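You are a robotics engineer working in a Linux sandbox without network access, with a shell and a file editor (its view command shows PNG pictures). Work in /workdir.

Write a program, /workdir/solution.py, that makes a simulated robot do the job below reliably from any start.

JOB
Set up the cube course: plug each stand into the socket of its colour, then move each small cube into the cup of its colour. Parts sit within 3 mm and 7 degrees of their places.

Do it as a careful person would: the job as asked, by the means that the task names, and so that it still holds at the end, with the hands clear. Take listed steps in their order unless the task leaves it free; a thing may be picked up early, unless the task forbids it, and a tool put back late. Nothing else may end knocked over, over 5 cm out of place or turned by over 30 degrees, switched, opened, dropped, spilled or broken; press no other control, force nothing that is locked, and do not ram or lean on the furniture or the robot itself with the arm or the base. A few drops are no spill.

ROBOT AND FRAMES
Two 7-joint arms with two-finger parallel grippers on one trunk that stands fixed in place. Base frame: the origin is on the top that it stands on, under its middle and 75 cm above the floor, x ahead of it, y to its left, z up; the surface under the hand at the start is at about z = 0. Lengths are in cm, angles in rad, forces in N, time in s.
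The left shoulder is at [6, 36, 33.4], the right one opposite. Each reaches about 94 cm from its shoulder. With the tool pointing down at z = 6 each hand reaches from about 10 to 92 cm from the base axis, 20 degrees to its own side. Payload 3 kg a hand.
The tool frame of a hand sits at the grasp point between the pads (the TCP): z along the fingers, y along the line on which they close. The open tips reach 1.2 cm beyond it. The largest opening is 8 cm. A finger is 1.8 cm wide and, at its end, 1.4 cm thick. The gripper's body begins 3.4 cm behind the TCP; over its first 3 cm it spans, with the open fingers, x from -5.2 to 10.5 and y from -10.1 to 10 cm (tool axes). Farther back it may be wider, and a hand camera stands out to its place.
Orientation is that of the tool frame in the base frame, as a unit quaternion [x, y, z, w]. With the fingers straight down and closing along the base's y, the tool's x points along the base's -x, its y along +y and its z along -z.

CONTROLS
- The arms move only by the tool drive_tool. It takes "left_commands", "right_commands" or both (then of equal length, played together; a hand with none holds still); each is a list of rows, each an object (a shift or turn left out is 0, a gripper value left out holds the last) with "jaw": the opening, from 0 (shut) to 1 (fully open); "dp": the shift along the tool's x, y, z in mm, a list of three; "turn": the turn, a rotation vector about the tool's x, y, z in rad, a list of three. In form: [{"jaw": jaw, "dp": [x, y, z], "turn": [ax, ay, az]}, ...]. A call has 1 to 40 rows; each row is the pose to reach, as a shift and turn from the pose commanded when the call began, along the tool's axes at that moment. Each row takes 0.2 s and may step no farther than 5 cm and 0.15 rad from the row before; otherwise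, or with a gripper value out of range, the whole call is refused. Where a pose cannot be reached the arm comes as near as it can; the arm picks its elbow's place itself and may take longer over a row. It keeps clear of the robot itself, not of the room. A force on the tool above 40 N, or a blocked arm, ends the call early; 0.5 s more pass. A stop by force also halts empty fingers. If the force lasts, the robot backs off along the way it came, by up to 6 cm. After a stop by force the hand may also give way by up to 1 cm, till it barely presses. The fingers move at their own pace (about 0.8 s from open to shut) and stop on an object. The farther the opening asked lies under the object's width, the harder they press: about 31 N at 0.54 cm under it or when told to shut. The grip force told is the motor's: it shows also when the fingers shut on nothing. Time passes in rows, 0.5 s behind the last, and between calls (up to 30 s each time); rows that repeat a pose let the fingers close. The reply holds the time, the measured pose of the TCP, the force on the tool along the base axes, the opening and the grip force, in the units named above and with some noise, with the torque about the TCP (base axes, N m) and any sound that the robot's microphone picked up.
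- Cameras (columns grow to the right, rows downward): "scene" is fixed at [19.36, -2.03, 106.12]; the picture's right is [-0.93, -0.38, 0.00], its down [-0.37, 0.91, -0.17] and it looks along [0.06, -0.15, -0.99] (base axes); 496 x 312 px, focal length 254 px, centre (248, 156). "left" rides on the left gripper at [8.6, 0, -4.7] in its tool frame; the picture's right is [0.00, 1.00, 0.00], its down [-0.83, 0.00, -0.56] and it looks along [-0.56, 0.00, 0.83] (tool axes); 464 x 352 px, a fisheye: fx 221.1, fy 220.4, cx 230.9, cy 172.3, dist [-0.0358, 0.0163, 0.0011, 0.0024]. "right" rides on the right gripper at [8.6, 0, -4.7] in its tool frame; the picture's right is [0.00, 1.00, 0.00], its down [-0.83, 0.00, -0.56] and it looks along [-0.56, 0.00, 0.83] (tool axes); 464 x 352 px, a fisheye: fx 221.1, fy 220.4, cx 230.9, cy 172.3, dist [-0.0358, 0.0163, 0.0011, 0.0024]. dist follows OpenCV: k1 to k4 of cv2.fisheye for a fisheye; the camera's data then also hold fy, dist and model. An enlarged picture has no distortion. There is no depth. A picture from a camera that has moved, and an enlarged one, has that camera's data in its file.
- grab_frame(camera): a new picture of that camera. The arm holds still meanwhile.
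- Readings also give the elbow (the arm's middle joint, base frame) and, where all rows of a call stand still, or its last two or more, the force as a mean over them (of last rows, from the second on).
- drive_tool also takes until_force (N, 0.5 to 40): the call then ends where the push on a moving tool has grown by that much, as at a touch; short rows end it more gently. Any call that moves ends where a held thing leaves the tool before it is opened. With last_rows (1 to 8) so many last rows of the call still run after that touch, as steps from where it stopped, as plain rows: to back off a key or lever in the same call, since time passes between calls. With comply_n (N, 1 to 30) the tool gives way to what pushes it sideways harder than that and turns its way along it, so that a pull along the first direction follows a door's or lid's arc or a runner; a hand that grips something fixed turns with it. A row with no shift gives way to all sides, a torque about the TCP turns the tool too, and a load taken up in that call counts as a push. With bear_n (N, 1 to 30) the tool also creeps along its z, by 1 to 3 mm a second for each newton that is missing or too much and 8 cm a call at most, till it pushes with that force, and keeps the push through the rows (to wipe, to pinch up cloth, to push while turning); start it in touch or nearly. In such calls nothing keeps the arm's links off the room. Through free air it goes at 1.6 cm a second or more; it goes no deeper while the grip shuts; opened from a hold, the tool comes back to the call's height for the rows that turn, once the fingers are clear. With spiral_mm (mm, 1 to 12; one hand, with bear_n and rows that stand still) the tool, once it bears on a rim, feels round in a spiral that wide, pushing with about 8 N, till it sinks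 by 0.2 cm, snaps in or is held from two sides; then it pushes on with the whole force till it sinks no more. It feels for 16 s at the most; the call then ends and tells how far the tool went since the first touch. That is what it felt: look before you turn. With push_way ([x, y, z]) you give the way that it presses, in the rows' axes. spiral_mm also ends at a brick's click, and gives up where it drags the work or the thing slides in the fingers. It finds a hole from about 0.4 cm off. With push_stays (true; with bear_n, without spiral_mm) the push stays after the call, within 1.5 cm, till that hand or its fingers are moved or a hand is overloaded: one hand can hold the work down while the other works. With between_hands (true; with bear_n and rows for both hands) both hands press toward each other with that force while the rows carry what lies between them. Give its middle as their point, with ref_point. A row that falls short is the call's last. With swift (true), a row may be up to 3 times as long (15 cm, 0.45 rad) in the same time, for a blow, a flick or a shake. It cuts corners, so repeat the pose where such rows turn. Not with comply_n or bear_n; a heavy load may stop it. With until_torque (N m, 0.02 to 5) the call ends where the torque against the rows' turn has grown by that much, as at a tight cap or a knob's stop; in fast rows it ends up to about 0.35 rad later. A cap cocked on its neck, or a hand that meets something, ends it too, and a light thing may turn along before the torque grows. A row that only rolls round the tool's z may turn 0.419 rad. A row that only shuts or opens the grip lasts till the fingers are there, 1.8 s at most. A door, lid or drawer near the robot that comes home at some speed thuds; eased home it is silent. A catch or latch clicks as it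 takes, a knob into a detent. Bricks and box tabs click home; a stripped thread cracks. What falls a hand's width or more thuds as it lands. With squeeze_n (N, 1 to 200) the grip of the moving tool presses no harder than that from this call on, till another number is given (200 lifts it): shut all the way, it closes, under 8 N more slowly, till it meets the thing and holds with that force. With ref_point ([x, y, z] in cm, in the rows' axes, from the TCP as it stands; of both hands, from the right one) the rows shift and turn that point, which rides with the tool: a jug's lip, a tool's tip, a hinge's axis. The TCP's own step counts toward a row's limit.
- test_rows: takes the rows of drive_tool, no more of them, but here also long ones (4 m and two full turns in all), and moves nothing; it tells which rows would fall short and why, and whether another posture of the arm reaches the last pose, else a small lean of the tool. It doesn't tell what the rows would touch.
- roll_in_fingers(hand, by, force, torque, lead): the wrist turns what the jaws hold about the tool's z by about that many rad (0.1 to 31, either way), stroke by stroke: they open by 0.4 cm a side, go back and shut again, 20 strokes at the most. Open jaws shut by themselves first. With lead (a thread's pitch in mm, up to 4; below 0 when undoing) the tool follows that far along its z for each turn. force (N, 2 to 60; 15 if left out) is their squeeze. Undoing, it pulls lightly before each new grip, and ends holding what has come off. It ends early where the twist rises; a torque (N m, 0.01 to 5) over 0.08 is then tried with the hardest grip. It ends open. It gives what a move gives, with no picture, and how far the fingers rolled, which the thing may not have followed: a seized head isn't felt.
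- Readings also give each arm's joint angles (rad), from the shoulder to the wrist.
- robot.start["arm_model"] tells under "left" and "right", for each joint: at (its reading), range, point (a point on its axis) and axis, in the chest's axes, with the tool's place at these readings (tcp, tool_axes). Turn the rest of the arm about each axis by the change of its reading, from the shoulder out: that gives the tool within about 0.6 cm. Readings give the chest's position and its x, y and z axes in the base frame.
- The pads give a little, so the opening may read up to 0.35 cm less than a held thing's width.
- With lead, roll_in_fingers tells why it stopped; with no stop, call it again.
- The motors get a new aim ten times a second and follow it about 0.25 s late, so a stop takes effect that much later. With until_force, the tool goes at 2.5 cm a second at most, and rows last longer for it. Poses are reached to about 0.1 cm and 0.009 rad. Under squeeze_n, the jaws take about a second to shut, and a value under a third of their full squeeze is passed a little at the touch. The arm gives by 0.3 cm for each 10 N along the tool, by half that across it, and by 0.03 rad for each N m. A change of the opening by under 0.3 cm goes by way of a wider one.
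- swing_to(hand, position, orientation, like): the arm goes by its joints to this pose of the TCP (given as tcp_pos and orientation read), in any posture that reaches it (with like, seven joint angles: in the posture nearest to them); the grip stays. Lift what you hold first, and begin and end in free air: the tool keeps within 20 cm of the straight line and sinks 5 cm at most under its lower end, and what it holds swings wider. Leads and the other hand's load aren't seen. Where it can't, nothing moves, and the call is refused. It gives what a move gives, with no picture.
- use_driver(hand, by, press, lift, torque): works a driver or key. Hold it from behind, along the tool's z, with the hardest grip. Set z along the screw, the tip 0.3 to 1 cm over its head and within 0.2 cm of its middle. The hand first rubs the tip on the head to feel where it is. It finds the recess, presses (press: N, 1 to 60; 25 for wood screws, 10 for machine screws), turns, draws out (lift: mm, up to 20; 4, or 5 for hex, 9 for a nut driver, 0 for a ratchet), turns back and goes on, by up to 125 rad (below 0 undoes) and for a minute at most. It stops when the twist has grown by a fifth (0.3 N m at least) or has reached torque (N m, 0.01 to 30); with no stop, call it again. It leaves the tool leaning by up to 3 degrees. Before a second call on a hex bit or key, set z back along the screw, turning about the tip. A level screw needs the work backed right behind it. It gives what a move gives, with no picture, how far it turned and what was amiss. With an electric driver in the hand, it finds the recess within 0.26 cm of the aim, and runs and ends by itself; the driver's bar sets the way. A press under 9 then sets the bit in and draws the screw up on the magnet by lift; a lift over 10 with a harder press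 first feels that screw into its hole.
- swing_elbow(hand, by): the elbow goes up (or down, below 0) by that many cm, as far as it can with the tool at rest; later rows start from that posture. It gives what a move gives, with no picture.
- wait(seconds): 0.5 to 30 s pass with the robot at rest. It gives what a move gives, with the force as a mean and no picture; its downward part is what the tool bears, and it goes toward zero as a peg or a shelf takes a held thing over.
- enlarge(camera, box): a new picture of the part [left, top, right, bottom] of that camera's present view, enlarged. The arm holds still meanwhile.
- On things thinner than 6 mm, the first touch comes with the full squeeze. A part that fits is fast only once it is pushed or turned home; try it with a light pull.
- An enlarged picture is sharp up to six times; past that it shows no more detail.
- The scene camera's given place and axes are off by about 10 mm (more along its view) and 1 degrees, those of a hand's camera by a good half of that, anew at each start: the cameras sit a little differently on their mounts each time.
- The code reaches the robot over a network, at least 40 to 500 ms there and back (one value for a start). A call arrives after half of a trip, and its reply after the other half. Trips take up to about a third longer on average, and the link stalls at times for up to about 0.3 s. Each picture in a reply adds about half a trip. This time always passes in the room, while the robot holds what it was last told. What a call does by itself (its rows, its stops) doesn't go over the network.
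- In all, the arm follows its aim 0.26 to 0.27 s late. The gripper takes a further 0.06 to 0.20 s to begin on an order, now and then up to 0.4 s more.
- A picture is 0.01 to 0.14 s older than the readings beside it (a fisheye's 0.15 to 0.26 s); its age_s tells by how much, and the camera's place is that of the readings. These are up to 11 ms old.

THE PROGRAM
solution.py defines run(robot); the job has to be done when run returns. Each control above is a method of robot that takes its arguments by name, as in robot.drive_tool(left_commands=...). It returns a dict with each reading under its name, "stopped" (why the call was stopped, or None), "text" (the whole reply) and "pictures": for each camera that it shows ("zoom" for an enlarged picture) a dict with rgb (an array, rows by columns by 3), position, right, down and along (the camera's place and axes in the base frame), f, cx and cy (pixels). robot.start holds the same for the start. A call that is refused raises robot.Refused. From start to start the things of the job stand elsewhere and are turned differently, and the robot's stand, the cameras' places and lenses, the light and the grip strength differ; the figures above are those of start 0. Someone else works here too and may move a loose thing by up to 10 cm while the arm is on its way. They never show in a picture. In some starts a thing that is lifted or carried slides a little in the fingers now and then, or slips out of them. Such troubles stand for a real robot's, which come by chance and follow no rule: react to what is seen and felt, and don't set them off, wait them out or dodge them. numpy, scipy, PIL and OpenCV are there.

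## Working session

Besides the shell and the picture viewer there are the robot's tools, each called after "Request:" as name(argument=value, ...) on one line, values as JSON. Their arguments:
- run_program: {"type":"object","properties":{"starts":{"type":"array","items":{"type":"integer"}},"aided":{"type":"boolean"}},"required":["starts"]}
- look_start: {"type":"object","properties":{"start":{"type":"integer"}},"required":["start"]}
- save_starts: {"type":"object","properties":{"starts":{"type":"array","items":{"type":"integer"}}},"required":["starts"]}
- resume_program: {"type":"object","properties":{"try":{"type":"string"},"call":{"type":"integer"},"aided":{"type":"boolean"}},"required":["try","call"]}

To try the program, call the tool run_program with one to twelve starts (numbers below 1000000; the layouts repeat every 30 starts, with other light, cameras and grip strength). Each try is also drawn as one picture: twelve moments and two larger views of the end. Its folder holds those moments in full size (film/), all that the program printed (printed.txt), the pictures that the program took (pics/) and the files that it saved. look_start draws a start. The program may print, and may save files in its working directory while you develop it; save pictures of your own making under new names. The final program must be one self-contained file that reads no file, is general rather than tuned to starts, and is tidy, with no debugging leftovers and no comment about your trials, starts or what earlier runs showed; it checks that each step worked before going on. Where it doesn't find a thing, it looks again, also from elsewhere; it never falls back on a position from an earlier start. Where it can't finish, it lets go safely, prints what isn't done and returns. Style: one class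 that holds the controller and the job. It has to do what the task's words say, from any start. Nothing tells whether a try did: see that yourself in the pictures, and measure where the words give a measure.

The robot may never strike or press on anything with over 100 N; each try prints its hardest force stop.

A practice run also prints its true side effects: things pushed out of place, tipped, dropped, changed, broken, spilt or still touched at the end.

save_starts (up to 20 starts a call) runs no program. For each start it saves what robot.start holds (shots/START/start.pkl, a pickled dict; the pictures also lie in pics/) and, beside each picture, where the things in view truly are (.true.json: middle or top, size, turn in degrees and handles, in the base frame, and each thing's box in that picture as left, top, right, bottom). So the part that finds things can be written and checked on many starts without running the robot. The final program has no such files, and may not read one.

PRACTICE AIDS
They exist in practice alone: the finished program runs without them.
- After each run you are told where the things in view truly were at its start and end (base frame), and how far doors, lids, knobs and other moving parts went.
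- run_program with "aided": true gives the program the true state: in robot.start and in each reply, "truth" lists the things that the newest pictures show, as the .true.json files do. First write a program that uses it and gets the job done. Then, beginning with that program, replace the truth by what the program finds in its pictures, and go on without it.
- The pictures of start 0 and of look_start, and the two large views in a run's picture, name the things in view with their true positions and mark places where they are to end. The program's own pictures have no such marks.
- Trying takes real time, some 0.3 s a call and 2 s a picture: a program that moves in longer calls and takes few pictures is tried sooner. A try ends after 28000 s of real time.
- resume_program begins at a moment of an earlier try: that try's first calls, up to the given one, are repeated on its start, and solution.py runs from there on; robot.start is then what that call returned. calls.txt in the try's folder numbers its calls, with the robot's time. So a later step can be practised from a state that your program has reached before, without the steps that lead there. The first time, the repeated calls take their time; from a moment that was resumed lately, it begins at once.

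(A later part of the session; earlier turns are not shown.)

```bash
cd /workdir && sed -n 301,600p p3_job.py; cat dbg.py; cat lg.sh
```

```text
    # ------------------------------------------------------------------ planning

    def homes(self, name):
        """The poses in which a thing is where it belongs."""
        base = base_of(name)
        if base != PLATE:
            position = (0, 0, CUBE - CUP_DEPTH)
        elif name in CUBES:
            position = (*PLACES["white"], WHITE_CUP_TOP + CUBE - CUP_DEPTH)
        else:
            position = (*PLACES[name[0]], PLATE_TOP + height_of(name))
        home = levelled(self.things[base]) @ frame(position)
        return [home @ spin(angle) for angle in range(0, 360, period_of(name))]

    def home_near(self, name, distance, angle):
        if name not in self.things or base_of(name) not in self.things or name == self.held:
            return None
        return next((home for home in self.homes(name) if is_near(self.things[name], home, distance, angle)), None)

    def is_home(self, name):
        """Only a look from close by sets a thing's pose exactly to its home."""
        return self.home_near(name, 0.01, 0.1) is not None

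    def in_the_way(self, name):
        """Another thing that lies where this one belongs."""
        boxes, home = load_boxes(name, np.eye(4)), self.homes(name)[0]
        return next((other for other, pose in self.things.items()
                     if other not in (name, PLATE) and other[0] != name[0]
                     and box_distance(boxes, home, apply(pose, SHAPES[other].cloud)) < 0.3), None)

    def is_out_of_reach(self, hand, tool):
        return any(np.linalg.norm((tool - pose)[:3, 3] * (1, 1, 0.1)) < 0.5 and gap(tool, pose)[1] < 4
                   for pose in self.out_of_reach[hand])

    def placings(self, hand, name, grip, targets):
        """The ways to put down a gripped thing at one of the (cost, pose) targets. Where the hand can't
        go low enough, a cube may be let go once it is inside the rim of its cup."""
        for (cost, target), drop in itertools.product(targets, (0.0, 0.4, 0.8) if name in CUBES else (0.0,)):
            place = raised(target, drop) @ np.linalg.inv(grip)
            yield Record(cost=cost + 4 * drop + strain(hand, place), hand=hand, name=name, grip=grip,
                         target=target, drop=drop, place=place)

    def plans(self, name, targets):
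        """The ways to take a thing and put it down at one of the targets, the best first."""
        pose, cloud, options, known = self.things[name], self.cloud(name), [], {}
        own = apply(pose, SHAPES[name].cloud)
        for hand, (cost, grip) in itertools.product(ARMS, grips(name, pose)):
            pick = pose @ np.linalg.inv(grip)
            cost += strain(hand, pick) + 1.5 * (hand != self.hand)
            cost += sum(4 for other in self.failed_grasps if is_near(pick, other, 2, 45))
            if cost < np.inf and box_distance(HAND_BODY, pick, own) > 0.3:
                for option in self.placings(hand, name, grip, targets):
                    option.cost, option.pick = option.cost + cost, pick
                    options.append(option)

        def cost_at(tool, play):
            key = (*tool.round(2).flat, play)
            if key not in known:
                known[key] = crowding(clearance(tool, width_of(name) + play, cloud))
            return known[key]

        def extra_cost(option):
            cost = cost_at(option.pick, WIDE_PLAY)
            return cost + cost_at(option.place, NARROW_PLAY) if cost < np.inf else cost

        return cheapest(options, extra_cost)

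    def choose(self, plans):
        """The first plan that its arm can carry out; that arm is made the working one."""
        for plan in itertools.islice(plans, 300):
            if self.is_out_of_reach(plan.hand, plan.pick) or self.is_out_of_reach(plan.hand, plan.place):
                continue
            self.use(plan.hand)
            over_pick, over_place = raised(plan.pick, HOVER), raised(plan.place, HOVER)
            going = self.route(self.tool(), over_pick) + [plan.pick]
            carrying = [over_pick] + self.route(over_pick, over_place, plan.name, plan.grip) + [plan.place]
            if self.reaches(going + carrying):
                return plan
            self.out_of_reach[plan.hand].append(plan.place if self.reaches(going) else plan.pick)
        return None

    def resting_places(self, name):
        """(cost, pose) for bare places within reach of both arms where a thing can stand to be taken anew."""
        spots = []
        for twist in (0, 60, -60):
            view = None if spots else self.examine(HANDOVER, 36, twist)
            spots += [spot for spot in (bare_spots(view, HANDOVER) if view else [])
                      if all(28 < np.linalg.norm((spot - arm.shoulder)[:2]) < 74 for arm in ARMS.values())]
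        rotations = [(0, turn("z", yaw_of(self.things[PLATE])))]
        if name in self.things and name != self.held and tilt_of(self.things[name]) > 50:
            rotations.append((15, self.things[name][:3, :3]))
        return [(cost + 0.3 * index, frame(spot) @ on_bench(name, turn("z", yaw) @ rotation))
                for index, spot in enumerate(spots[:4]) for cost, rotation in rotations for yaw in range(0, 360, 90)]

    # ------------------------------------------------------------------ handling

    def pick(self, plan):
        """Takes a thing; returns False if it turns out not to lie as the plan has it."""
        name, opening = plan.name, width_of(plan.name) + WIDE_PLAY
        self.travel(raised(plan.pick, HOVER), opening)
        self.look_at(name)
        if name not in self.things or self.is_home(name):
            return False
        pose = levelled(self.things[name])
        pick = pose @ np.linalg.inv(plan.grip)
        if not is_near(pick, plan.pick, 1.0, 8) or clearance(pick, opening, self.cloud(name)) < 0.1:
            return False
        self.drive([raised(pick, 3.0)])
        self.drive([pick], until_force=5)
        if self.tool()[2, 3] > pick[2, 3] + 0.5:
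            self.failed_grasps.append(pick)
            raise RuntimeError(f"the fingers met something beside {label(name)}")
        self.align(pick, np.zeros(3), 0.12)
        self.set_jaws(0)
        self.held, self.grip = name, squared_up(np.linalg.inv(self.tool()) @ pose)
        self.check_hold()
        self.rise(HOVER)
        return True

    def measure_grip(self, view):
        """Finds how the held thing sits in the fingers."""
        name, tool = self.held, self.tool()
        best, best_score = None, 0.0
        for shift, sink, lean in [(0, 0, 0), *itertools.product((0, -0.8, 0.8), (0, 0.7), (0, -15, 15))]:
            start = tool @ frame((shift, 0, sink), turn("y", lean)) @ self.grip
            pose = refine(name, start, [view], PINCHED, FAR[1:], tool[:3, :3])
            score = agreement(view, name, pose)[0]
            if score > best_score:
                best, best_score = pose, score
            if best_score > 0.8:
                break
        if best_score < 0.5:
            raise RuntimeError(f"{label(name)} could not be seen in the hand")
        self.grip = np.linalg.inv(tool) @ best
        self.things[name] = view.things[name] = best

    def hover_over(self, targets):
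        """Carries the held thing to above the best of the (cost, pose) targets and returns that plan."""
        name, cloud, opening = self.held, self.cloud(self.held), width_of(self.held) + NARROW_PLAY
        options = cheapest(list(self.placings(self.hand, name, self.grip, targets)),
                           lambda option: crowding(clearance(option.place, opening, cloud) + 0.15))
        for plan in itertools.islice(options, 12):
            over = raised(plan.place, HOVER)
            if self.reaches(self.route(self.tool(), over, name, self.grip) + [plan.place]):
                self.travel(over)
                return plan
        raise RuntimeError(f"{label(name)} can't be put down as it is held")

    def sighted(self, target, base, view):
        """A target on the thing base, corrected by where a picture shows that thing."""
        seen = fit(base, self.things[base], [view], FIXED)
        if agreement(view, base, seen)[0] > 0.5:
            return levelled(seen) @ np.linalg.inv(levelled(self.things[base])) @ target
        if base == PLATE:
            return target
        self.forget(base)
        raise RuntimeError(f"{label(base)} is not where it was")

    def place(self, targets, base=None):
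        """Puts the held thing down at one of the (cost, pose) targets, which lie on the thing base."""
        name = self.held
        depth = 0.0 if not base else CUP_DEPTH if name in CUBES else SOCKET_TOP - PLATE_TOP
        for offset in OFFSETS:
            plan = self.hover_over(targets)
            view = self.look(self.tool()[:3, 3] - (0, 0, 2 + height_of(name) / 2), 10)
            self.measure_grip(view)
            target = self.sighted(plan.target, base, view) if base else plan.target
            place = frame((*offset, plan.drop)) @ target @ np.linalg.inv(self.grip)
            if is_near(place, plan.place, 0.5, 4):
                if self.lower(place, depth, plan.drop):
                    self.release(target)
                    return
                self.rise(3.0)
        raise RuntimeError(f"{label(name)} did not go into its place")

    def lower(self, place, depth, drop):
        """Lowers the held thing by feel into a hollow of some depth, to drop above its floor."""
        over = raised(place, depth - drop + 0.45)
        self.drive([raised(over, 1.2)])
        if not self.drive([over], until_force=5):
            return not depth
        self.align(over, apply(self.grip, np.array([0, 0, -height_of(self.held)])), 0.05)
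        if drop:
            return self.drive([raised(place, -0.1)], until_force=3)
        self.drive([raised(place, -0.3 if depth else -0.8)], until_force=8 if depth else 3)
        return not depth or self.tool()[2, 3] - place[2, 3] < depth - 0.55

    def release(self, pose):
        name, self.held = self.held, None
        roomy = clearance(self.tool(), width_of(name) + WIDE_PLAY, self.cloud(name)) > 0.3
        self.set_jaws(width_of(name) + (WIDE_PLAY if roomy else NARROW_PLAY))
        self.things[name], self.sightings[name] = raised(pose, 0.02), []
        self.rise(HOVER)
        self.look_at(name)

    def put_aside(self, name):
        """Takes a thing to a bare place where either hand can take it anew."""
        targets = self.resting_places(name)
        plan = name in self.things and self.choose(self.plans(name, targets))
        if not plan:
            raise RuntimeError(f"there is no way to take {label(name)}")
        if self.pick(plan):
            self.place(targets)

    def move(self, name):
        """Takes a thing to its home, or else does what makes that possible."""
        if self.home_near(name, 1.5, 10) is not None or period_of(name) > 90 and tilt_of(self.things[name]) < 20:
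            self.study(name)
        if name not in self.things or base_of(name) not in self.things or self.is_home(name):
            return
        targets, obstacle = [(0, home) for home in self.homes(name)], self.in_the_way(name)
        plan = None if obstacle else self.choose(self.plans(name, targets))
        if not plan:
            self.put_aside(obstacle or name)
        elif self.pick(plan):
            self.place(targets, base_of(name))

    def recover(self):
        """After a setback: sets down what is held and lifts the hand clear."""
        if self.held:
            try:
                self.place(self.resting_places(self.held))
            except (RuntimeError, self.robot.Refused):
                if self.held:
                    self.drive([raised(self.tool(), 1 - self.tool()[2, 3])], until_force=3)
                    self.release(self.tool() @ self.grip)
        else:
            self.set_jaws(max(self.opening(), CUP + WIDE_PLAY))
            self.rise(max(15 - self.tool()[2, 3], 1))

    # ------------------------------------------------------------------ the steps in their order

    def undone(self):
        return [name for name in STANDS + CUBES if not self.is_home(name)]

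    def next_thing(self):
        """All stands come before any cube. A lying stand needs the most room, so it goes first;
        a thing that keeps failing waits for the others."""
        undone = self.undone()
        due = [name for name in undone if name in STANDS] or undone
        return min((name for name in due if name in self.things and self.attempts[name] < ATTEMPTS), default=None,
                   key=lambda name: (self.attempts[name] // 3, tilt_of(self.things[name]) < 20))

    def find_all(self):
        for name in STANDS + CUBES:
            for _ in range(SEARCHES):
                if name not in self.things and self.vain_searches[name] < SEARCHES:
                    self.attempt(self.search, name)

    def attempt(self, step, *arguments):
        """Runs a step and returns whether it worked."""
        try:
            step(*arguments)
            return True
        except (RuntimeError, self.robot.Refused) as setback:
            print(f"Setback: {setback}.")
            if step != self.recover:
                self.attempt(self.recover)
            return False

    def inspect(self):
        """Looks at the whole course from two sides."""
        for twist in (-45, 45):
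            middle = self.things[PLATE][:3, 3] + (0, 0, 6)
            if self.face(middle, 30, twist, 10):
                self.take_in(self.look(middle, 17))
        self.identify()

    def work(self):
        if any(self.attempt(self.survey) for _ in range(3)):
            self.find_all()
            while name := self.next_thing():
                self.attempts[name] += 1
                self.attempt(self.move, name)
                if not self.undone():
                    self.attempt(self.inspect)
                self.find_all()
        self.attempt(self.withdraw, ARMS[self.hand].ready)
        for name in self.undone():
            print(f"Not done: {label(name)} is not in its place.")


def run(robot):
    CubeCourse(robot).work()


# ======== DEV WRAPPER ========
import pickle, time, traceback, os
np.set_printoptions(precision=2, suppress=True, linewidth=200)
_LOG = open('log.txt', 'w'); _S = Record(depth=0, n=0, views=[], job=None, t0=time.time(), calls=0)
def _log(*a): print(' ' * _S.depth + ' '.join(str(x) for x in a), file=_LOG, flush=True)
def _p(p): return '%s y%.1f t%.1f' % (p[:3, 3], yaw_of(p) if tilt_of(p) < 90 else yaw_of(p[:3, :3] @ DOWN), min(tilt_of(p), 180 - tilt_of(p)))
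def _f(x):
    if isinstance(x, np.ndarray): return _p(x) if x.shape == (4, 4) else str(x) if x.size < 8 else 'arr'
    if isinstance(x, tuple) and x and isinstance(x[0], str): return x[0][0] + x[1][0]
    if isinstance(x, Record):
        if hasattr(x, 'place'): return 'plan(%s c%.1f drop%.2f grip%s pick %s place %s)' % (x.hand, x.cost, x.drop, x.grip[:3, 3], _p(x.pick) if hasattr(x, 'pick') else '-', _p(x.place))
        return 'view%s' % getattr(x, 'n', '')
    if isinstance(x, list): return '[%d]' % len(x)
    if isinstance(x, float): return '%.2f' % x
    return str(x)[:30]
class _Robot:
    def __init__(s, r): s.r, s.start, s.Refused = r, r.start, r.Refused
    def __getattr__(s, k):
        def call(**kw):
            out = getattr(s.r, k)(**kw); _S.calls += 1; h = _S.job.hand
            if k == 'test_rows':
                if 'short' in out['text']: _log('#%d test:' % _S.calls, out['text'][:230].replace('\n', ' '))
            elif k != 'enlarge':
                T = frame(out[h + '_tcp_pos'], Rotation.from_quat(out[h + '_orientation']).as_matrix())
                _log('#%d %s t%.0f' % (_S.calls, k[:5], out['t']), {a: b for a, b in kw.items() if 'command' not in a and k == 'drive_tool'} or '', _p(T), 'F', out[h + '_contact_force'], 'w', out[h + '_grip_width'], 'j3 %.2f' % out[h + '_joint angles'][2], 'STOP ' + str(out['stopped'])[:90] if out['stopped'] else '', 'SOUND ' + out['text'][out['text'].find('sound'):][:60] if 'sound' in out['text'] else '')
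            else: _S.pic = out['pictures']['zoom']; _S.truth = out.get('truth')
            return out
        return call
def _wrap(name):
    fn = getattr(CubeCourse, name)
    def w(self, *a, **k):
        _log('>' + name, *map(_f, a)); _S.depth += 1
        try: r = fn(self, *a, **k)
        except Exception as e: _log('!!', repr(e)); raise
        finally: _S.depth -= 1
        if r is not None and r is not True: _log('<' + name, _f(r))
        return r
    setattr(CubeCourse, name, w)
for _n in 'survey calibrate search move study put_aside choose pick place hover_over lower release recover inspect resting_places forget'.split(): _wrap(_n)
_look, _track, _locate, _mg = CubeCourse.look, CubeCourse.track, locate, CubeCourse.measure_grip
def look(self, point, radius):
    v = _look(self, point, radius); v.n = _S.n; _S.n += 1
    _S.views.append(dict(pic=_S.pic, nominal=v.nominal, pose=v.pose, own=v.own, before=dict(v.things), after=v.things, hand=self.hand, held=self.held, tool=self.tool(), truth=_S.truth))
    _log('#%d LOOK view%d f%.0f' % (_S.calls, v.n, v.f)); return v
def track(self, name, view, subject):
    p = self.things[name]; _track(self, name, view, subject)
    if self.things.get(name) is not p:
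        q = self.things.get(name, fit(name, p, [view], SIDEWAYS, FAR[1:]))
        _log('track', _f(name), 'LOST' if name not in self.things else '' if subject else 'MOVED', _p(q), 'moved %s %.1f' % (q[:3, 3] - p[:3, 3], gap(p, q)[1]), 'score %.2f/%.2f' % agreement(view, name, q), peg_votes(view, name, q) if period_of(name) > 90 else '')
def locate(name, views, hints=()):
    t = time.time(); e, p = _locate(name, views, hints)
    _log('locate', _f(name), [v.n for v in views], 'ev %.2f' % e, _p(p) if p is not None else None, '%.1fs' % (time.time() - t)); return e, p
def measure_grip(self, view):
    g = self.grip; _mg(self, view); n = self.held; b = base_of(n)
    seen = fit(b, self.things[b], [view], FIXED) if b in self.things else None
    _log('grip', self.grip[:3, 3], 'change', (self.grip - g)[:3, 3], np.degrees(rotvec(self.grip[:3, :3] @ g[:3, :3].T)), 'score %.2f/%.2f' % agreement(view, n, self.things[n]), peg_votes(view, n, self.things[n]) if period_of(n) > 90 else '',
         '' if seen is None else '| base %s %.2f score %.2f/%.2f' % ((seen - self.things[b])[:3, 3], gap(seen, self.things[b])[1], *agreement(view, b, seen)))
CubeCourse.look, CubeCourse.track, CubeCourse.measure_grip = look, track, measure_grip
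def run(robot):
    job = _S.job = CubeCourse(_Robot(robot))
    try: job.work()
    except Exception: _log(traceback.format_exc()); print(traceback.format_exc()[-600:])
    for h, m in job.mounts.items(): _log('MOUNT', h, m[:3, 3], np.degrees(rotvec(m)))
    for n, p in job.things.items(): _log('END', _f(n), _p(p))
    print('t %.0f real %.0f cpu %.0f views %d attempts' % (job.readings['t'], time.time() - _S.t0, time.process_time(), _S.n), list(job.attempts.values()))
    for v in _S.views: v['pic'] = {**v['pic'], 'rgb': cv2.imencode('.png', v['pic']['rgb'])[1]}
    pickle.dump(_S.views, open('views.pkl', 'wb'))
#!/bin/sh
# digest of a run's log: only the unusual
for r in "$@"; do d=$(ls -d /workdir/runs/*$r | tail -1); echo "== $d"; python - $d <<'PY'
import sys,re
cur=''
for l in open(sys.argv[1]+'/log.txt'):
    t=l.strip()
    if t.startswith('>move'): cur=t.split()[1]
    show=any(k in t for k in ('!!','LOST','MOVED','>put_aside','>study wc','>study bs','>search','<pick False','<lower False','SOUND','Traceback','Error','<choose None'))
    m=re.search(r'score (\d\.\d\d)',t)
    if m and min([float(a) for a,b in re.findall(r'score (\d\.\d\d)/(\d\.\d\d)',t) if float(b)>0]+[1])<0.7: show=True
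    if 'STOP' in t and 'as much as was asked' not in t: show=True
    if t.startswith('grip'):
        n=[float(x) for x in re.findall(r'-?\d+\.\d*',t.split('change')[1].split('score')[0])]
        show|=max(map(abs,n[:3]))>0.25 or max(map(abs,n[3:]))>3
    if t.startswith('locate') and float(t.split('ev ')[1].split()[0])<0.4: show=True
    if t.startswith('<choose plan') and float(t.split(' c')[1].split()[0])>3.5: show=True
    if show: print(cur,t[:190])
print('tests short:',sum('test:' in l for l in open(sys.argv[1]+'/log.txt')))
PY
done
```

Request:
run_program(starts=[31,36,38,32,43,50,39,48,35,40])

```text
start 31: the program ran to its end; ended at 792 s after 430 calls; force stops 0; side effects: none; picture: runs/015_start31/film.png
truly, at the start (base frame, cm): small cube middle [48.9, -42.8, 2.0], turned 135.0 degrees; cube stand middle [41.7, -22.4, 3.0], turned 152.0 degrees; small cube middle [40.1, -53.9, 2.0], turned 119.0 degrees; cube stand middle [33.1, -12.3, 4.2], turned 7.0 degrees; small blue cube middle [25.3, 3.2, 2.2], turned -125.0 degrees; cube stand middle [40.3, -32.2, 3.6], turned -178.0 degrees; small cube middle [52.0, -22.9, 2.0], turned -51.0 degrees; cube stand middle [40.5, -38.6, 4.2], turned 2.0 degrees; small cube middle [47.6, -57.3, 2.0], turned 103.0 degrees; four-way jumper socket middle [55.7, -5.5, 0.3], turned -10.0 degrees; white jumper wire middle [47.1, -7.1, 0.3]; black jumper wire middle [47.3, -7.0, 0.3]; spare ribbon cable middle [46.5, -6.2, 0.3]; link wire middle [70.2, -19.9, 1.7]; four-way jumper plug middle [39.5, -12.0, 0.1], turned -121.0 degrees; penlight cell middle [60.1, -50.0, 0.7], turned -85.0 degrees
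truly, at the end (base frame, cm): small cube middle [52.0, 4.0, 2.2], turned -179.0 degrees; cube stand middle [19.6, -19.9, 3.6], turned 91.0 degrees; small cube middle [19.6, -19.9, 7.0], turned -179.0 degrees; cube stand middle [24.0, -27.5, 5.4], turned -90.0 degrees; small blue cube middle [23.9, -27.5, 10.6], turned -90.0 degrees; cube stand middle [28.4, -19.9, 4.2], turned -90.0 degrees; small cube middle [28.4, -19.8, 8.2], turned 0.0 degrees; cube stand middle [28.5, -35.2, 4.8], turned 90.0 degrees; small cube middle [28.4, -35.1, 9.4], turned 91.0 degrees; spare ribbon cable middle [46.5, -6.2, 0.3]; white jumper wire middle [47.2, -7.1, 0.3]; black jumper wire middle [47.3, -7.0, 0.3]; four-way jumper plug middle [39.5, -12.0, 0.1], turned -121.0 degrees; jumper socket middle [55.6, -7.3, 0.4], turned -34.0 degrees; four-way jumper socket middle [55.7, -5.5, 0.3], turned -10.0 degrees; jumper socket middle [56.2, -6.5, 0.3], turned -20.0 degrees
truly, parts that move: coarse current knob turns from 0 (shut) to 270 (open) degrees: 27 at the start, 27 to 27 on the way, 27 at the end; coarse voltage knob turns from 0 (shut) to 270 (open) degrees: 40.5 at the start, 40.5 to 40.5 on the way, 40.5 at the end; fine current knob turns from 0 (shut) to 270 (open) degrees: 185 at the start, 185 to 185 on the way, 185 at the end; parts scale tare button slides from 0 (shut) to 2 (open) mm: -0 at the start, -0 to -0 on the way, -0 at the end; test key slides from 0 (shut) to 2 (open) mm: -0 at the start, -0 to -0 on the way, -0 at the end
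Setback: the blue stand is not between the fingers.
Setback: the yellow stand is not between the fingers.
Setback: there is no way to take the yellow stand.
Setback: there is no way to take the yellow stand.
Setback: the white cube can't be put down as it is held.
Setback: the white cube can't be put down as it is held.
Setback: it found no way there; nothing moved.
Not done: the white cube is not in its place.
t 792 real 1470 cpu 157 views 82 attempts [2, 4, 1, 1, 9, 1, 2, 1, 1]

start 36: the program ran to its end; ended at 400 s after 239 calls; force stops 0; side effects: none; picture: runs/015_start36/film.png
truly, at the start (base frame, cm): small cube middle [53.4, -55.8, 2.0], turned -59.0 degrees; cube stand middle [34.8, -13.6, 1.7], turned 91.0 degrees; small cube middle [45.3, -50.6, 2.0], turned 80.0 degrees; cube stand middle [39.7, -21.7, 4.8], turned -89.0 degrees; small blue cube middle [23.5, -0.1, 2.2], turned -138.0 degrees; cube stand middle [39.8, -28.1, 3.6], turned -179.0 degrees; small cube middle [51.2, -12.1, 2.0], turned -167.0 degrees; cube stand middle [39.9, -34.5, 4.2], turned 1.0 degrees; small cube middle [50.4, -43.1, 2.0], turned -28.0 degrees; cube tray middle [27.0, -45.0, 1.0], turned -86.0 degrees; penlight cell middle [60.1, -45.0, 0.7], turned -85.0 degrees; four-way jumper socket middle [55.7, -0.5, 0.3], turned -10.0 degrees; white jumper wire middle [47.1, -2.1, 0.3]; black jumper wire middle [47.3, -2.0, 0.3]; penlight cell middle [63.6, -45.0, 0.7], turned -92.0 degrees; marker pen middle [58.0, -31.0, 0.9], turned -65.0 degrees
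truly, at the end (base frame, cm): small cube middle [19.6, -30.2, 3.4], turned -90.0 degrees; cube stand middle [19.6, -14.9, 3.6], turned 90.0 degrees; small cube middle [19.7, -15.0, 7.0], turned 180.0 degrees; cube stand middle [24.0, -22.5, 5.4], turned -90.0 degrees; small blue cube middle [23.9, -22.4, 10.6], turned -90.0 degrees; cube stand middle [28.4, -14.9, 4.2], turned -90.0 degrees; small cube middle [28.5, -15.0, 8.2], turned 180.0 degrees; cube stand middle [28.4, -30.1, 4.8], turned -90.0 degrees; small cube middle [28.5, -30.1, 9.4], turned -90.0 degrees; jumper pin middle [41.6, -7.4, 0.1], turned -101.0 degrees; four-way jumper plug middle [39.5, -7.0, 0.1], turned -121.0 degrees; jumper pin middle [42.3, -8.9, 0.1], turned -86.0 degrees; white jumper wire middle [47.1, -2.1, 0.3]; spare ribbon cable middle [46.5, -1.2, 0.3]; black jumper wire middle [47.3, -2.0, 0.3]; four-way jumper socket middle [55.7, -0.5, 0.3], turned -10.0 degrees
truly, parts that move: coarse current knob turns from 0 (shut) to 270 (open) degrees: 27 at the start, 27 to 27 on the way, 27 at the end; coarse voltage knob turns from 0 (shut) to 270 (open) degrees: 40.5 at the start, 40.5 to 40.5 on the way, 40.5 at the end; fine current knob turns from 0 (shut) to 270 (open) degrees: 185 at the start, 185 to 185 on the way, 185 at the end; parts scale tare button slides from 0 (shut) to 2 (open) mm: -0 at the start, -0 to -0 on the way, -0 at the end; test key slides from 0 (shut) to 2 (open) mm: -0 at the start, -0 to -0 on the way, -0 at the end; tester contact slides from 0 (shut) to 3 (open) mm: -0 at the start, -0 to -0 on the way, -0 at the end
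t 400 real 767 cpu 49 views 46 attempts [1, 1, 1, 1, 2, 1, 1, 1, 1]

start 38: the program ran to its end; ended at 434 s after 276 calls; force stops 0; side effects: none; picture: runs/015_start38/film.png
truly, at the start (base frame, cm): small cube middle [51.8, -18.1, 2.0], turned 137.0 degrees; cube stand middle [36.2, -13.5, 3.0], turned 0.0 degrees; small cube middle [51.0, -44.1, 2.0], turned -63.0 degrees; cube stand middle [36.2, -19.9, 4.8], turned -90.0 degrees; small blue cube middle [33.9, -2.6, 2.3], turned -173.0 degrees; cube stand middle [36.2, -26.3, 3.6], turned 180.0 degrees; small cube middle [50.3, -52.6, 2.0], turned -2.0 degrees; cube stand middle [36.1, -32.7, 4.2], turned 0.0 degrees; small cube middle [43.7, -36.5, 2.0], turned 7.0 degrees; four-way jumper socket middle [55.7, -0.5, 0.3], turned -10.0 degrees; white jumper wire middle [47.1, -2.1, 0.3]; black jumper wire middle [47.3, -2.0, 0.3]; spare ribbon cable middle [46.5, -1.2, 0.3]; link wire middle [70.2, -14.9, 1.7]; cube tray middle [27.0, -45.0, 1.0], turned -86.0 degrees; four-way jumper plug middle [39.5, -7.0, 0.1], turned -121.0 degrees
truly, at the end (base frame, cm): small cube middle [19.5, -30.0, 3.4], turned 90.0 degrees; cube stand middle [19.6, -14.9, 3.6], turned 90.0 degrees; small cube middle [19.6, -14.9, 7.0], turned 0.0 degrees; cube stand middle [24.0, -22.5, 5.4], turned -90.0 degrees; small blue cube middle [24.1, -22.4, 10.6], turned -180.0 degrees; cube stand middle [28.4, -14.9, 4.2], turned -90.0 degrees; small cube middle [28.3, -14.9, 8.2], turned 90.0 degrees; cube stand middle [28.4, -30.1, 4.8], turned -90.0 degrees; small cube middle [28.4, -30.2, 9.4], turned 0.0 degrees; jumper pin middle [41.6, -7.4, 0.1], turned -101.0 degrees; four-way jumper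 plug middle [39.5, -7.0, 0.1], turned -121.0 degrees; jumper pin middle [42.3, -8.9, 0.1], turned -86.0 degrees; white jumper wire middle [47.1, -2.1, 0.3]; spare ribbon cable middle [46.5, -1.2, 0.3]; black jumper wire middle [47.3, -2.0, 0.3]; four-way jumper socket middle [55.7, -0.5, 0.3], turned -10.0 degrees
truly, parts that move: coarse current knob turns from 0 (shut) to 270 (open) degrees: 27 at the start, 27 to 27 on the way, 27 at the end; coarse voltage knob turns from 0 (shut) to 270 (open) degrees: 40.5 at the start, 40.5 to 40.5 on the way, 40.5 at the end; fine current knob turns from 0 (shut) to 270 (open) degrees: 185 at the start, 185 to 185 on the way, 185 at the end; fine voltage knob turns from 0 (shut) to 270 (open) degrees: 94.5 at the start, 94.5 to 94.5 on the way, 94.5 at the end; parts scale tare button slides from 0 (shut) to 2 (open) mm: -0 at the start, -0 to -0 on the way, -0 at the end; test key slides from 0 (shut) to 2 (open) mm: -0 at the start, -0 to -0 on the way, -0 at the end
t 434 real 837 cpu 55 views 59 attempts [1, 1, 1, 1, 1, 2, 1, 1, 1]

start 32: the program ran to its end; ended at 403 s after 248 calls; force stops 0; side effects: none; picture: runs/015_start32/film.png
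truly, at the start (base frame, cm): small cube middle [48.9, -40.8, 2.0], turned -15.0 degrees; cube stand middle [44.4, -7.1, 1.8], turned -25.0 degrees; small cube middle [53.3, -33.4, 2.0], turned 33.0 degrees; cube stand middle [43.5, -21.3, 4.8], turned -90.0 degrees; small blue cube middle [27.5, -5.0, 2.2], turned 142.0 degrees; cube stand middle [43.5, -27.7, 3.6], turned -180.0 degrees; small cube middle [53.1, -8.8, 2.0], turned 162.0 degrees; cube stand middle [43.5, -34.1, 4.2], turned 0.0 degrees; small cube middle [51.4, -49.0, 2.0], turned 132.0 degrees; white jumper wire middle [52.1, -2.1, 0.3]; black jumper wire middle [52.3, -2.0, 0.3]; spare ribbon cable middle [51.5, -1.2, 0.3]; four-way jumper socket middle [60.7, -0.5, 0.3], turned -10.0 degrees; cube tray middle [32.0, -45.0, 1.0], turned -86.0 degrees; far silicone mat middle [57.8, 12.4, 0.2], turned -91.0 degrees; stand holder middle [43.5, -24.5, 0.7], turned -90.0 degrees
truly, at the end (base frame, cm): small cube middle [24.7, -30.1, 3.4], turned -91.0 degrees; cube stand middle [24.7, -14.9, 3.6], turned -90.0 degrees; small cube middle [24.7, -14.9, 7.0], turned 90.0 degrees; cube stand middle [29.0, -22.5, 5.4], turned -90.0 degrees; small blue cube middle [29.0, -22.4, 10.6], turned 180.0 degrees; cube stand middle [33.4, -14.9, 4.2], turned -90.0 degrees; small cube middle [33.4, -14.9, 8.2], turned -180.0 degrees; cube stand middle [33.4, -30.1, 4.8], turned -90.0 degrees; small cube middle [33.4, -30.0, 9.4], turned 90.0 degrees; four-way jumper plug middle [44.5, -7.0, 0.1], turned -121.0 degrees; jumper pin middle [46.6, -7.4, 0.1], turned -101.0 degrees; jumper pin middle [47.3, -8.8, 0.1], turned -86.0 degrees; spare ribbon cable middle [51.5, -1.2, 0.3]; white jumper wire middle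 [52.1, -2.1, 0.3]; black jumper wire middle [52.3, -2.0, 0.3]; near silicone mat middle [27.6, 6.5, 0.2], turned -85.0 degrees
truly, parts that move: coarse current knob turns from 0 (shut) to 270 (open) degrees: 27 at the start, 27 to 27 on the way, 27 at the end; coarse voltage knob turns from 0 (shut) to 270 (open) degrees: 40.5 at the start, 40.5 to 40.5 on the way, 40.5 at the end; fine current knob turns from 0 (shut) to 270 (open) degrees: 185 at the start, 185 to 185 on the way, 185 at the end; fine voltage knob turns from 0 (shut) to 270 (open) degrees: 94.5 at the start, 94.5 to 94.5 on the way, 94.5 at the end; parts scale tare button slides from 0 (shut) to 2 (open) mm: -0 at the start, -0 to -0 on the way, -0 at the end
t 403 real 769 cpu 44 views 48 attempts [1, 1, 1, 1, 2, 2, 1, 1, 1]

start 43: the program ran to its end; ended at 427 s after 283 calls; force stops 0; side effects: none; picture: runs/015_start43/film.png
truly, at the start (base frame, cm): small cube middle [47.0, -44.9, 2.0], turned -108.0 degrees; cube stand middle [41.4, -3.9, 1.8], turned -177.0 degrees; small cube middle [50.1, -28.4, 2.0], turned 26.0 degrees; cube stand middle [38.2, -17.0, 4.8], turned -89.0 degrees; small blue cube middle [24.9, -0.2, 2.2], turned -173.0 degrees; cube stand middle [38.3, -23.4, 3.6], turned -179.0 degrees; small cube middle [38.7, -36.9, 2.0], turned 175.0 degrees; cube stand middle [38.4, -29.8, 4.2], turned 1.0 degrees; small cube middle [48.5, -13.1, 2.0], turned -25.0 degrees; four-way jumper socket middle [55.8, 4.4, 0.3], turned -12.0 degrees; link wire middle [70.2, -9.9, 1.7]; white jumper wire middle [47.1, 2.9, 0.3]; black jumper wire middle [47.3, 3.0, 0.3]; spare ribbon cable middle [46.6, 4.2, 0.3]; marker pen middle [58.0, -26.0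, 0.9], turned -65.0 degrees; double breadboard middle [73.2, -18.4, 1.5], turned -76.0 degrees
truly, at the end (base frame, cm): small cube middle [19.6, -25.2, 3.4], turned -90.0 degrees; cube stand middle [19.5, -9.9, 3.6], turned -90.0 degrees; small cube middle [19.4, -9.8, 7.0], turned 0.0 degrees; cube stand middle [23.9, -17.5, 5.4], turned -90.0 degrees; small blue cube middle [23.9, -17.6, 10.6], turned -180.0 degrees; cube stand middle [28.3, -9.9, 4.2], turned -90.0 degrees; small cube middle [28.2, -9.8, 8.2], turned 180.0 degrees; cube stand middle [28.4, -25.1, 4.8], turned -90.0 degrees; small cube middle [28.3, -25.0, 9.4], turned 0.0 degrees; jumper pin middle [42.4, -3.9, 0.1], turned -86.0 degrees; jumper pin middle [41.6, -2.4, 0.1], turned -101.0 degrees; four-way jumper plug middle [39.3, -1.4, 0.1], turned -123.0 degrees; white jumper wire middle [47.1, 2.9, 0.3]; black jumper wire middle [47.3, 3.0, 0.3]; spare ribbon cable middle [46.6, 4.2, 0.3]; stand holder middle [38.3, -20.2, 0.7], turned -89.0 degrees
truly, parts that move: fine current knob turns from 0 (shut) to 270 (open) degrees: 185 at the start, 185 to 185 on the way, 185 at the end; fine voltage knob turns from 0 (shut) to 270 (open) degrees: 94.5 at the start, 94.5 to 94.5 on the way, 94.5 at the end; test key slides from 0 (shut) to 2 (open) mm: -0 at the start, -0 to -0 on the way, -0 at the end; parts scale tare button slides from 0 (shut) to 2 (open) mm: -0 at the start, -0 to -0 on the way, -0 at the end
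Setback: the hand fell short of its aim.
t 427 real 833 cpu 43 views 51 attempts [1, 1, 1, 1, 2, 1, 1, 1, 1]

start 50: the program ran to its end; ended at 392 s after 251 calls; force stops 0; side effects: none; picture: runs/015_start50/film.png
truly, at the start (base frame, cm): small cube middle [47.4, -17.7, 2.0], turned -168.0 degrees; cube stand middle [46.0, -4.5, 1.7], turned -86.0 degrees; small cube middle [53.0, -10.6, 2.0], turned -107.0 degrees; cube stand middle [38.5, -16.3, 4.8], turned -90.0 degrees; small blue cube middle [28.5, 3.0, 2.2], turned 27.0 degrees; cube stand middle [38.5, -22.7, 3.6], turned -180.0 degrees; small cube middle [55.0, -47.3, 2.0], turned 102.0 degrees; cube stand middle [38.5, -29.1, 4.2], turned 0.0 degrees; small cube middle [42.1, -38.3, 2.0], turned 18.0 degrees; penlight cell middle [60.1, -40.0, 0.7], turned -85.0 degrees; pliers middle [49.7, -62.7, 0.8], turned -30.0 degrees; penlight cell middle [63.6, -40.0, 0.7], turned -92.0 degrees; four-way jumper socket middle [55.7, 4.5, 0.3], turned -10.0 degrees; link wire middle [70.2, -9.9, 1.7]; white jumper wire middle [47.1, 2.9, 0.3]; black jumper wire middle [47.3, 3.0, 0.3]
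truly, at the end (base frame, cm): small cube middle [19.6, -25.1, 3.4], turned 180.0 degrees; cube stand middle [19.7, -9.9, 3.6], turned 90.0 degrees; small cube middle [19.6, -9.8, 7.0], turned -90.0 degrees; cube stand middle [24.0, -17.5, 5.4], turned -90.0 degrees; small blue cube middle [23.9, -17.6, 10.6], turned 0.0 degrees; cube stand middle [28.5, -9.9, 4.2], turned -90.0 degrees; small cube middle [28.5, -9.9, 8.2], turned 180.0 degrees; cube stand middle [28.4, -25.1, 4.8], turned -90.0 degrees; small cube middle [28.4, -25.1, 9.4], turned 0.0 degrees; jumper pin middle [42.3, -3.9, 0.1], turned -86.0 degrees; jumper pin middle [41.6, -2.4, 0.1], turned -101.0 degrees; four-way jumper plug middle [39.5, -2.0, 0.1], turned -121.0 degrees; white jumper wire middle [47.1, 2.9, 0.3]; black jumper wire middle [47.3, 3.0, 0.3]; spare ribbon cable middle [46.5, 3.8, 0.3]; stand holder middle [38.5, -19.5, 0.7], turned -90.0 degrees
truly, parts that move: coarse current knob turns from 0 (shut) to 270 (open) degrees: 27 at the start, 27 to 27 on the way, 27 at the end; coarse voltage knob turns from 0 (shut) to 270 (open) degrees: 40.5 at the start, 40.5 to 40.5 on the way, 40.5 at the end; fine current knob turns from 0 (shut) to 270 (open) degrees: 185 at the start, 185 to 185 on the way, 185 at the end; test key slides from 0 (shut) to 2 (open) mm: -0 at the start, -0 to -0 on the way, -0 at the end; parts scale tare button slides from 0 (shut) to 2 (open) mm: -0 at the start, -0 to -0 on the way, -0 at the end
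Setback: the red stand can't be put down as it is held.
t 392 real 761 cpu 38 views 48 attempts [1, 1, 1, 2, 1, 1, 2, 1, 1]

start 39: the program ran to its end; ended at 458 s after 260 calls; force stops 0; side effects: none; picture: runs/015_start39/film.png
truly, at the start (base frame, cm): small cube middle [48.3, -43.6, 2.0], turned 5.0 degrees; cube stand middle [37.5, -10.6, 2.4], turned 159.0 degrees; small cube middle [49.2, -31.3, 2.0], turned -46.0 degrees; cube stand middle [38.5, -21.3, 4.8], turned -90.0 degrees; small blue cube middle [25.9, 15.0, 2.2], turned 82.0 degrees; cube stand middle [38.5, -27.7, 3.6], turned -180.0 degrees; small cube middle [41.5, -43.8, 2.0], turned -2.0 degrees; cube stand middle [38.5, -34.1, 4.2], turned 0.0 degrees; small cube middle [46.2, -50.4, 2.0], turned 39.0 degrees; cube tray middle [27.0, -45.0, 1.0], turned -86.0 degrees; four-way jumper socket middle [55.7, -0.5, 0.3], turned -10.0 degrees; link wire middle [70.2, -14.9, 1.7]; white jumper wire middle [47.1, -2.1, 0.3]; black jumper wire middle [47.3, -2.0, 0.3]; spare ribbon cable middle [46.5, -1.2, 0.3]; jumper pin middle [42.3, -8.9, 0.1], turned -86.0 degrees
truly, at the end (base frame, cm): small cube middle [19.6, -30.1, 3.4], turned 0.0 degrees; cube stand middle [19.5, -14.9, 3.6], turned 90.0 degrees; small cube middle [19.5, -14.8, 7.0], turned -90.0 degrees; cube stand middle [24.0, -22.5, 5.4], turned -90.0 degrees; small blue cube middle [23.9, -22.4, 10.6], turned 0.0 degrees; cube stand middle [28.4, -14.9, 4.2], turned -90.0 degrees; small cube middle [28.3, -15.0, 8.2], turned 90.0 degrees; cube stand middle [28.4, -30.1, 4.8], turned -90.0 degrees; small cube middle [28.5, -30.1, 9.4], turned 0.0 degrees; jumper pin middle [41.6, -7.4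, 0.1], turned -101.0 degrees; four-way jumper plug middle [39.5, -7.0, 0.1], turned -121.0 degrees; jumper pin middle [42.3, -8.9, 0.1], turned -86.0 degrees; white jumper wire middle [47.1, -2.1, 0.3]; spare ribbon cable middle [46.5, -1.2, 0.3]; black jumper wire middle [47.3, -2.0, 0.3]; four-way jumper socket middle [55.7, -0.5, 0.3], turned -10.0 degrees
truly, parts that move: coarse current knob turns from 0 (shut) to 270 (open) degrees: 27 at the start, 27 to 27 on the way, 27 at the end; coarse voltage knob turns from 0 (shut) to 270 (open) degrees: 40.5 at the start, 40.5 to 40.5 on the way, 40.5 at the end; fine current knob turns from 0 (shut) to 270 (open) degrees: 185 at the start, 185 to 185 on the way, 185 at the end; fine voltage knob turns from 0 (shut) to 270 (open) degrees: 94.5 at the start, 94.5 to 94.5 on the way, 94.5 at the end; parts scale tare button slides from 0 (shut) to 2 (open) mm: -0 at the start, -0 to -0 on the way, -0 at the end
Setback: the fingers met something beside the blue cube.
t 457 real 824 cpu 46 views 48 attempts [1, 1, 1, 1, 2, 1, 1, 1, 2]

start 48: the program ran to its end; ended at 431 s after 263 calls; force stops 0; side effects: none; picture: runs/015_start48/film.png
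truly, at the start (base frame, cm): small cube middle [51.7, -47.9, 2.0], turned -56.0 degrees; cube stand middle [36.5, -11.7, 2.4], turned 142.0 degrees; small cube middle [40.6, -44.0, 2.0], turned 21.0 degrees; cube stand middle [41.9, -22.0, 4.8], turned -97.0 degrees; small blue cube middle [34.2, 2.1, 2.2], turned 20.0 degrees; cube stand middle [41.1, -28.3, 3.6], turned 173.0 degrees; small cube middle [63.8, -53.5, 2.0], turned -90.0 degrees; cube stand middle [40.2, -34.7, 4.2], turned -7.0 degrees; small cube middle [45.7, -54.8, 2.0], turned -93.0 degrees; four-way jumper socket middle [55.7, -0.5, 0.3], turned -10.0 degrees; link wire middle [70.2, -14.9, 1.7]; black jumper wire middle [47.3, -2.0, 0.3]; white jumper wire middle [47.1, -2.1, 0.3]; spare ribbon cable middle [46.5, -1.2, 0.3]; cube tray middle [27.0, -45.0, 1.0], turned -86.0 degrees; jumper pin middle [42.3, -8.9, 0.1], turned -86.0 degrees
truly, at the end (base frame, cm): small cube middle [19.6, -30.0, 3.4], turned -91.0 degrees; cube stand middle [19.6, -14.9, 3.6], turned 90.0 degrees; small cube middle [19.6, -15.0, 7.0], turned 90.0 degrees; cube stand middle [24.0, -22.5, 5.4], turned -90.0 degrees; small blue cube middle [24.0, -22.5, 10.6], turned 0.0 degrees; cube stand middle [28.4, -15.0, 4.2], turned -90.0 degrees; small cube middle [28.4, -15.0, 8.2], turned 0.0 degrees; cube stand middle [28.4, -30.1, 4.8], turned -90.0 degrees; small cube middle [28.5, -30.1, 9.4], turned -90.0 degrees; jumper pin middle [41.6, -7.4, 0.1], turned -101.0 degrees; four-way jumper plug middle [39.5, -7.0, 0.1], turned -121.0 degrees; jumper pin middle [42.3, -8.9, 0.1], turned -86.0 degrees; white jumper wire middle [47.1, -2.1, 0.3]; spare ribbon cable middle [46.5, -1.2, 0.3]; black jumper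 wire middle [47.3, -2.0, 0.3]; four-way jumper socket middle [55.7, -0.5, 0.3], turned -10.0 degrees
truly, parts that move: fine current knob turns from 0 (shut) to 270 (open) degrees: 185 at the start, 185 to 185 on the way, 185 at the end; parts scale tare button slides from 0 (shut) to 2 (open) mm: -0 at the start, -0 to -0 on the way, -0 at the end; test key slides from 0 (shut) to 2 (open) mm: -0 at the start, -0 to -0 on the way, -0 at the end; tester contact slides from 0 (shut) to 3 (open) mm: -0 at the start, -0 to -0 on the way, -0 at the end
t 431 real 811 cpu 44 views 49 attempts [1, 1, 1, 1, 2, 1, 1, 1, 1]

start 35: the program ran to its end; ended at 336 s after 210 calls; force stops 0; side effects: none; picture: runs/015_start35/film.png
truly, at the start (base frame, cm): small cube middle [52.6, -19.9, 2.0], turned 100.0 degrees; cube stand middle [43.8, -5.6, 2.4], turned -80.0 degrees; small cube middle [44.0, -44.6, 2.0], turned -48.0 degrees; cube stand middle [43.5, -16.3, 4.8], turned -90.0 degrees; small blue cube middle [33.4, 3.3, 2.2], turned 66.0 degrees; cube stand middle [43.5, -22.7, 3.6], turned -180.0 degrees; small cube middle [59.4, -39.7, 2.0], turned -112.0 degrees; cube stand middle [43.5, -29.1, 4.2], turned 0.0 degrees; small cube middle [61.7, -12.5, 2.0], turned 61.0 degrees; white jumper wire middle [52.1, 2.9, 0.3]; black jumper wire middle [52.3, 3.0, 0.3]; spare ribbon cable middle [51.5, 3.8, 0.3]; four-way jumper plug middle [44.5, -2.0, 0.1], turned -121.0 degrees; four-way jumper socket middle [60.7, 4.5, 0.3], turned -10.0 degrees; penlight cell middle [65.1, -40.0, 0.7], turned -85.0 degrees; pliers middle [54.7, -62.7, 0.8], turned -30.0 degrees
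truly, at the end (base frame, cm): small cube middle [24.7, -25.1, 3.4], turned 0.0 degrees; cube stand middle [24.7, -9.9, 3.6], turned -90.0 degrees; small cube middle [24.7, -10.0, 7.0], turned 0.0 degrees; cube stand middle [29.0, -17.5, 5.4], turned -90.0 degrees; small blue cube middle [29.0, -17.5, 10.6], turned 90.0 degrees; cube stand middle [33.4, -9.9, 4.2], turned -90.0 degrees; small cube middle [33.4, -9.9, 8.2], turned -90.0 degrees; cube stand middle [33.4, -25.1, 4.8], turned -90.0 degrees; small cube middle [33.4, -25.1, 9.4], turned 90.0 degrees; four-way jumper plug middle [44.5, -2.0, 0.1], turned -121.0 degrees; jumper pin middle [46.6, -2.4, 0.1], turned -101.0 degrees; jumper pin middle [47.3, -3.9, 0.1], turned -86.0 degrees; white jumper wire middle [52.1, 2.9, 0.3]; spare ribbon cable middle [51.5, 3.8, 0.3]; black jumper wire middle [52.3, 3.0, 0.3]; stand holder middle [43.5, -19.5, 0.7], turned -90.0 degrees
truly, parts that move: coarse current knob turns from 0 (shut) to 270 (open) degrees: 27 at the start, 27 to 27 on the way, 27 at the end; coarse voltage knob turns from 0 (shut) to 270 (open) degrees: 40.5 at the start, 40.5 to 40.5 on the way, 40.5 at the end; fine current knob turns from 0 (shut) to 270 (open) degrees: 185 at the start, 185 to 185 on the way, 185 at the end; fine voltage knob turns from 0 (shut) to 270 (open) degrees: 94.5 at the start, 94.5 to 94.5 on the way, 94.5 at the end; test key slides from 0 (shut) to 2 (open) mm: -0 at the start, -0 to -0 on the way, -0 at the end; parts scale tare button slides from 0 (shut) to 2 (open) mm: -0 at the start, -0 to -0 on the way, -0 at the end
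t 336 real 652 cpu 31 views 43 attempts [1, 1, 1, 1, 1, 1, 1, 1, 1]

start 40: the program ran to its end; ended at 464 s after 284 calls; force stops 0; side effects: none; picture: runs/015_start40/film.png
truly, at the start (base frame, cm): small cube middle [52.6, -25.7, 2.0], turned -47.0 degrees; cube stand middle [41.0, -9.1, 2.4], turned -116.0 degrees; small cube middle [59.1, -53.4, 2.0], turned 98.0 degrees; cube stand middle [43.5, -21.3, 4.8], turned -90.0 degrees; small blue cube middle [42.5, 19.4, 2.3], turned 58.0 degrees; cube stand middle [43.5, -27.7, 3.6], turned 180.0 degrees; small cube middle [47.5, -42.7, 2.0], turned 133.0 degrees; cube stand middle [43.5, -34.1, 4.2], turned 0.0 degrees; small cube middle [50.8, -50.2, 2.0], turned -83.0 degrees; white jumper wire middle [52.1, -2.1, 0.3]; black jumper wire middle [52.3, -2.0, 0.3]; spare ribbon cable middle [51.5, -1.2, 0.3]; cube tray middle [32.0, -45.0, 1.0], turned -86.0 degrees; four-way jumper socket middle [60.7, -0.5, 0.3], turned -10.0 degrees; four-way jumper plug middle [44.5, -7.0, 0.1], turned -121.0 degrees; far silicone mat middle [57.8, 12.4, 0.2], turned -91.0 degrees
truly, at the end (base frame, cm): small cube middle [24.7, -30.0, 3.4], turned -91.0 degrees; cube stand middle [24.7, -14.8, 3.6], turned -90.0 degrees; small cube middle [24.7, -14.9, 7.0], turned 180.0 degrees; cube stand middle [29.1, -22.4, 5.4], turned -90.0 degrees; small blue cube middle [29.2, -22.5, 10.6], turned 0.0 degrees; cube stand middle [33.4, -14.9, 4.2], turned -90.0 degrees; small cube middle [33.5, -15.0, 8.2], turned 180.0 degrees; cube stand middle [33.5, -30.1, 4.8], turned -90.0 degrees; small cube middle [33.6, -30.1, 9.4], turned -90.0 degrees; four-way jumper plug middle [44.5, -7.0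, 0.1], turned -121.0 degrees; jumper pin middle [46.6, -7.4, 0.1], turned -101.0 degrees; jumper pin middle [47.3, -8.9, 0.1], turned -86.0 degrees; spare ribbon cable middle [51.5, -1.2, 0.3]; white jumper wire middle [52.1, -2.1, 0.3]; black jumper wire middle [52.3, -2.0, 0.3]; mini screwdriver middle [36.1, 13.1, 0.6], turned -106.0 degrees
truly, parts that move: coarse current knob turns from 0 (shut) to 270 (open) degrees: 27 at the start, 27 to 27 on the way, 27 at the end; coarse voltage knob turns from 0 (shut) to 270 (open) degrees: 40.5 at the start, 40.5 to 40.5 on the way, 40.5 at the end; fine current knob turns from 0 (shut) to 270 (open) degrees: 185 at the start, 185 to 185 on the way, 185 at the end; fine voltage knob turns from 0 (shut) to 270 (open) degrees: 94.5 at the start, 94.5 to 94.5 on the way, 94.5 at the end; parts scale tare button slides from 0 (shut) to 2 (open) mm: -0 at the start, -0 to -0 on the way, -0 at the end; test key slides from 0 (shut) to 2 (open) mm: -0 at the start, -0 to -0 on the way, -0 at the end
t 464 real 852 cpu 40 views 52 attempts [2, 1, 1, 1, 1, 2, 2, 1, 1]
```

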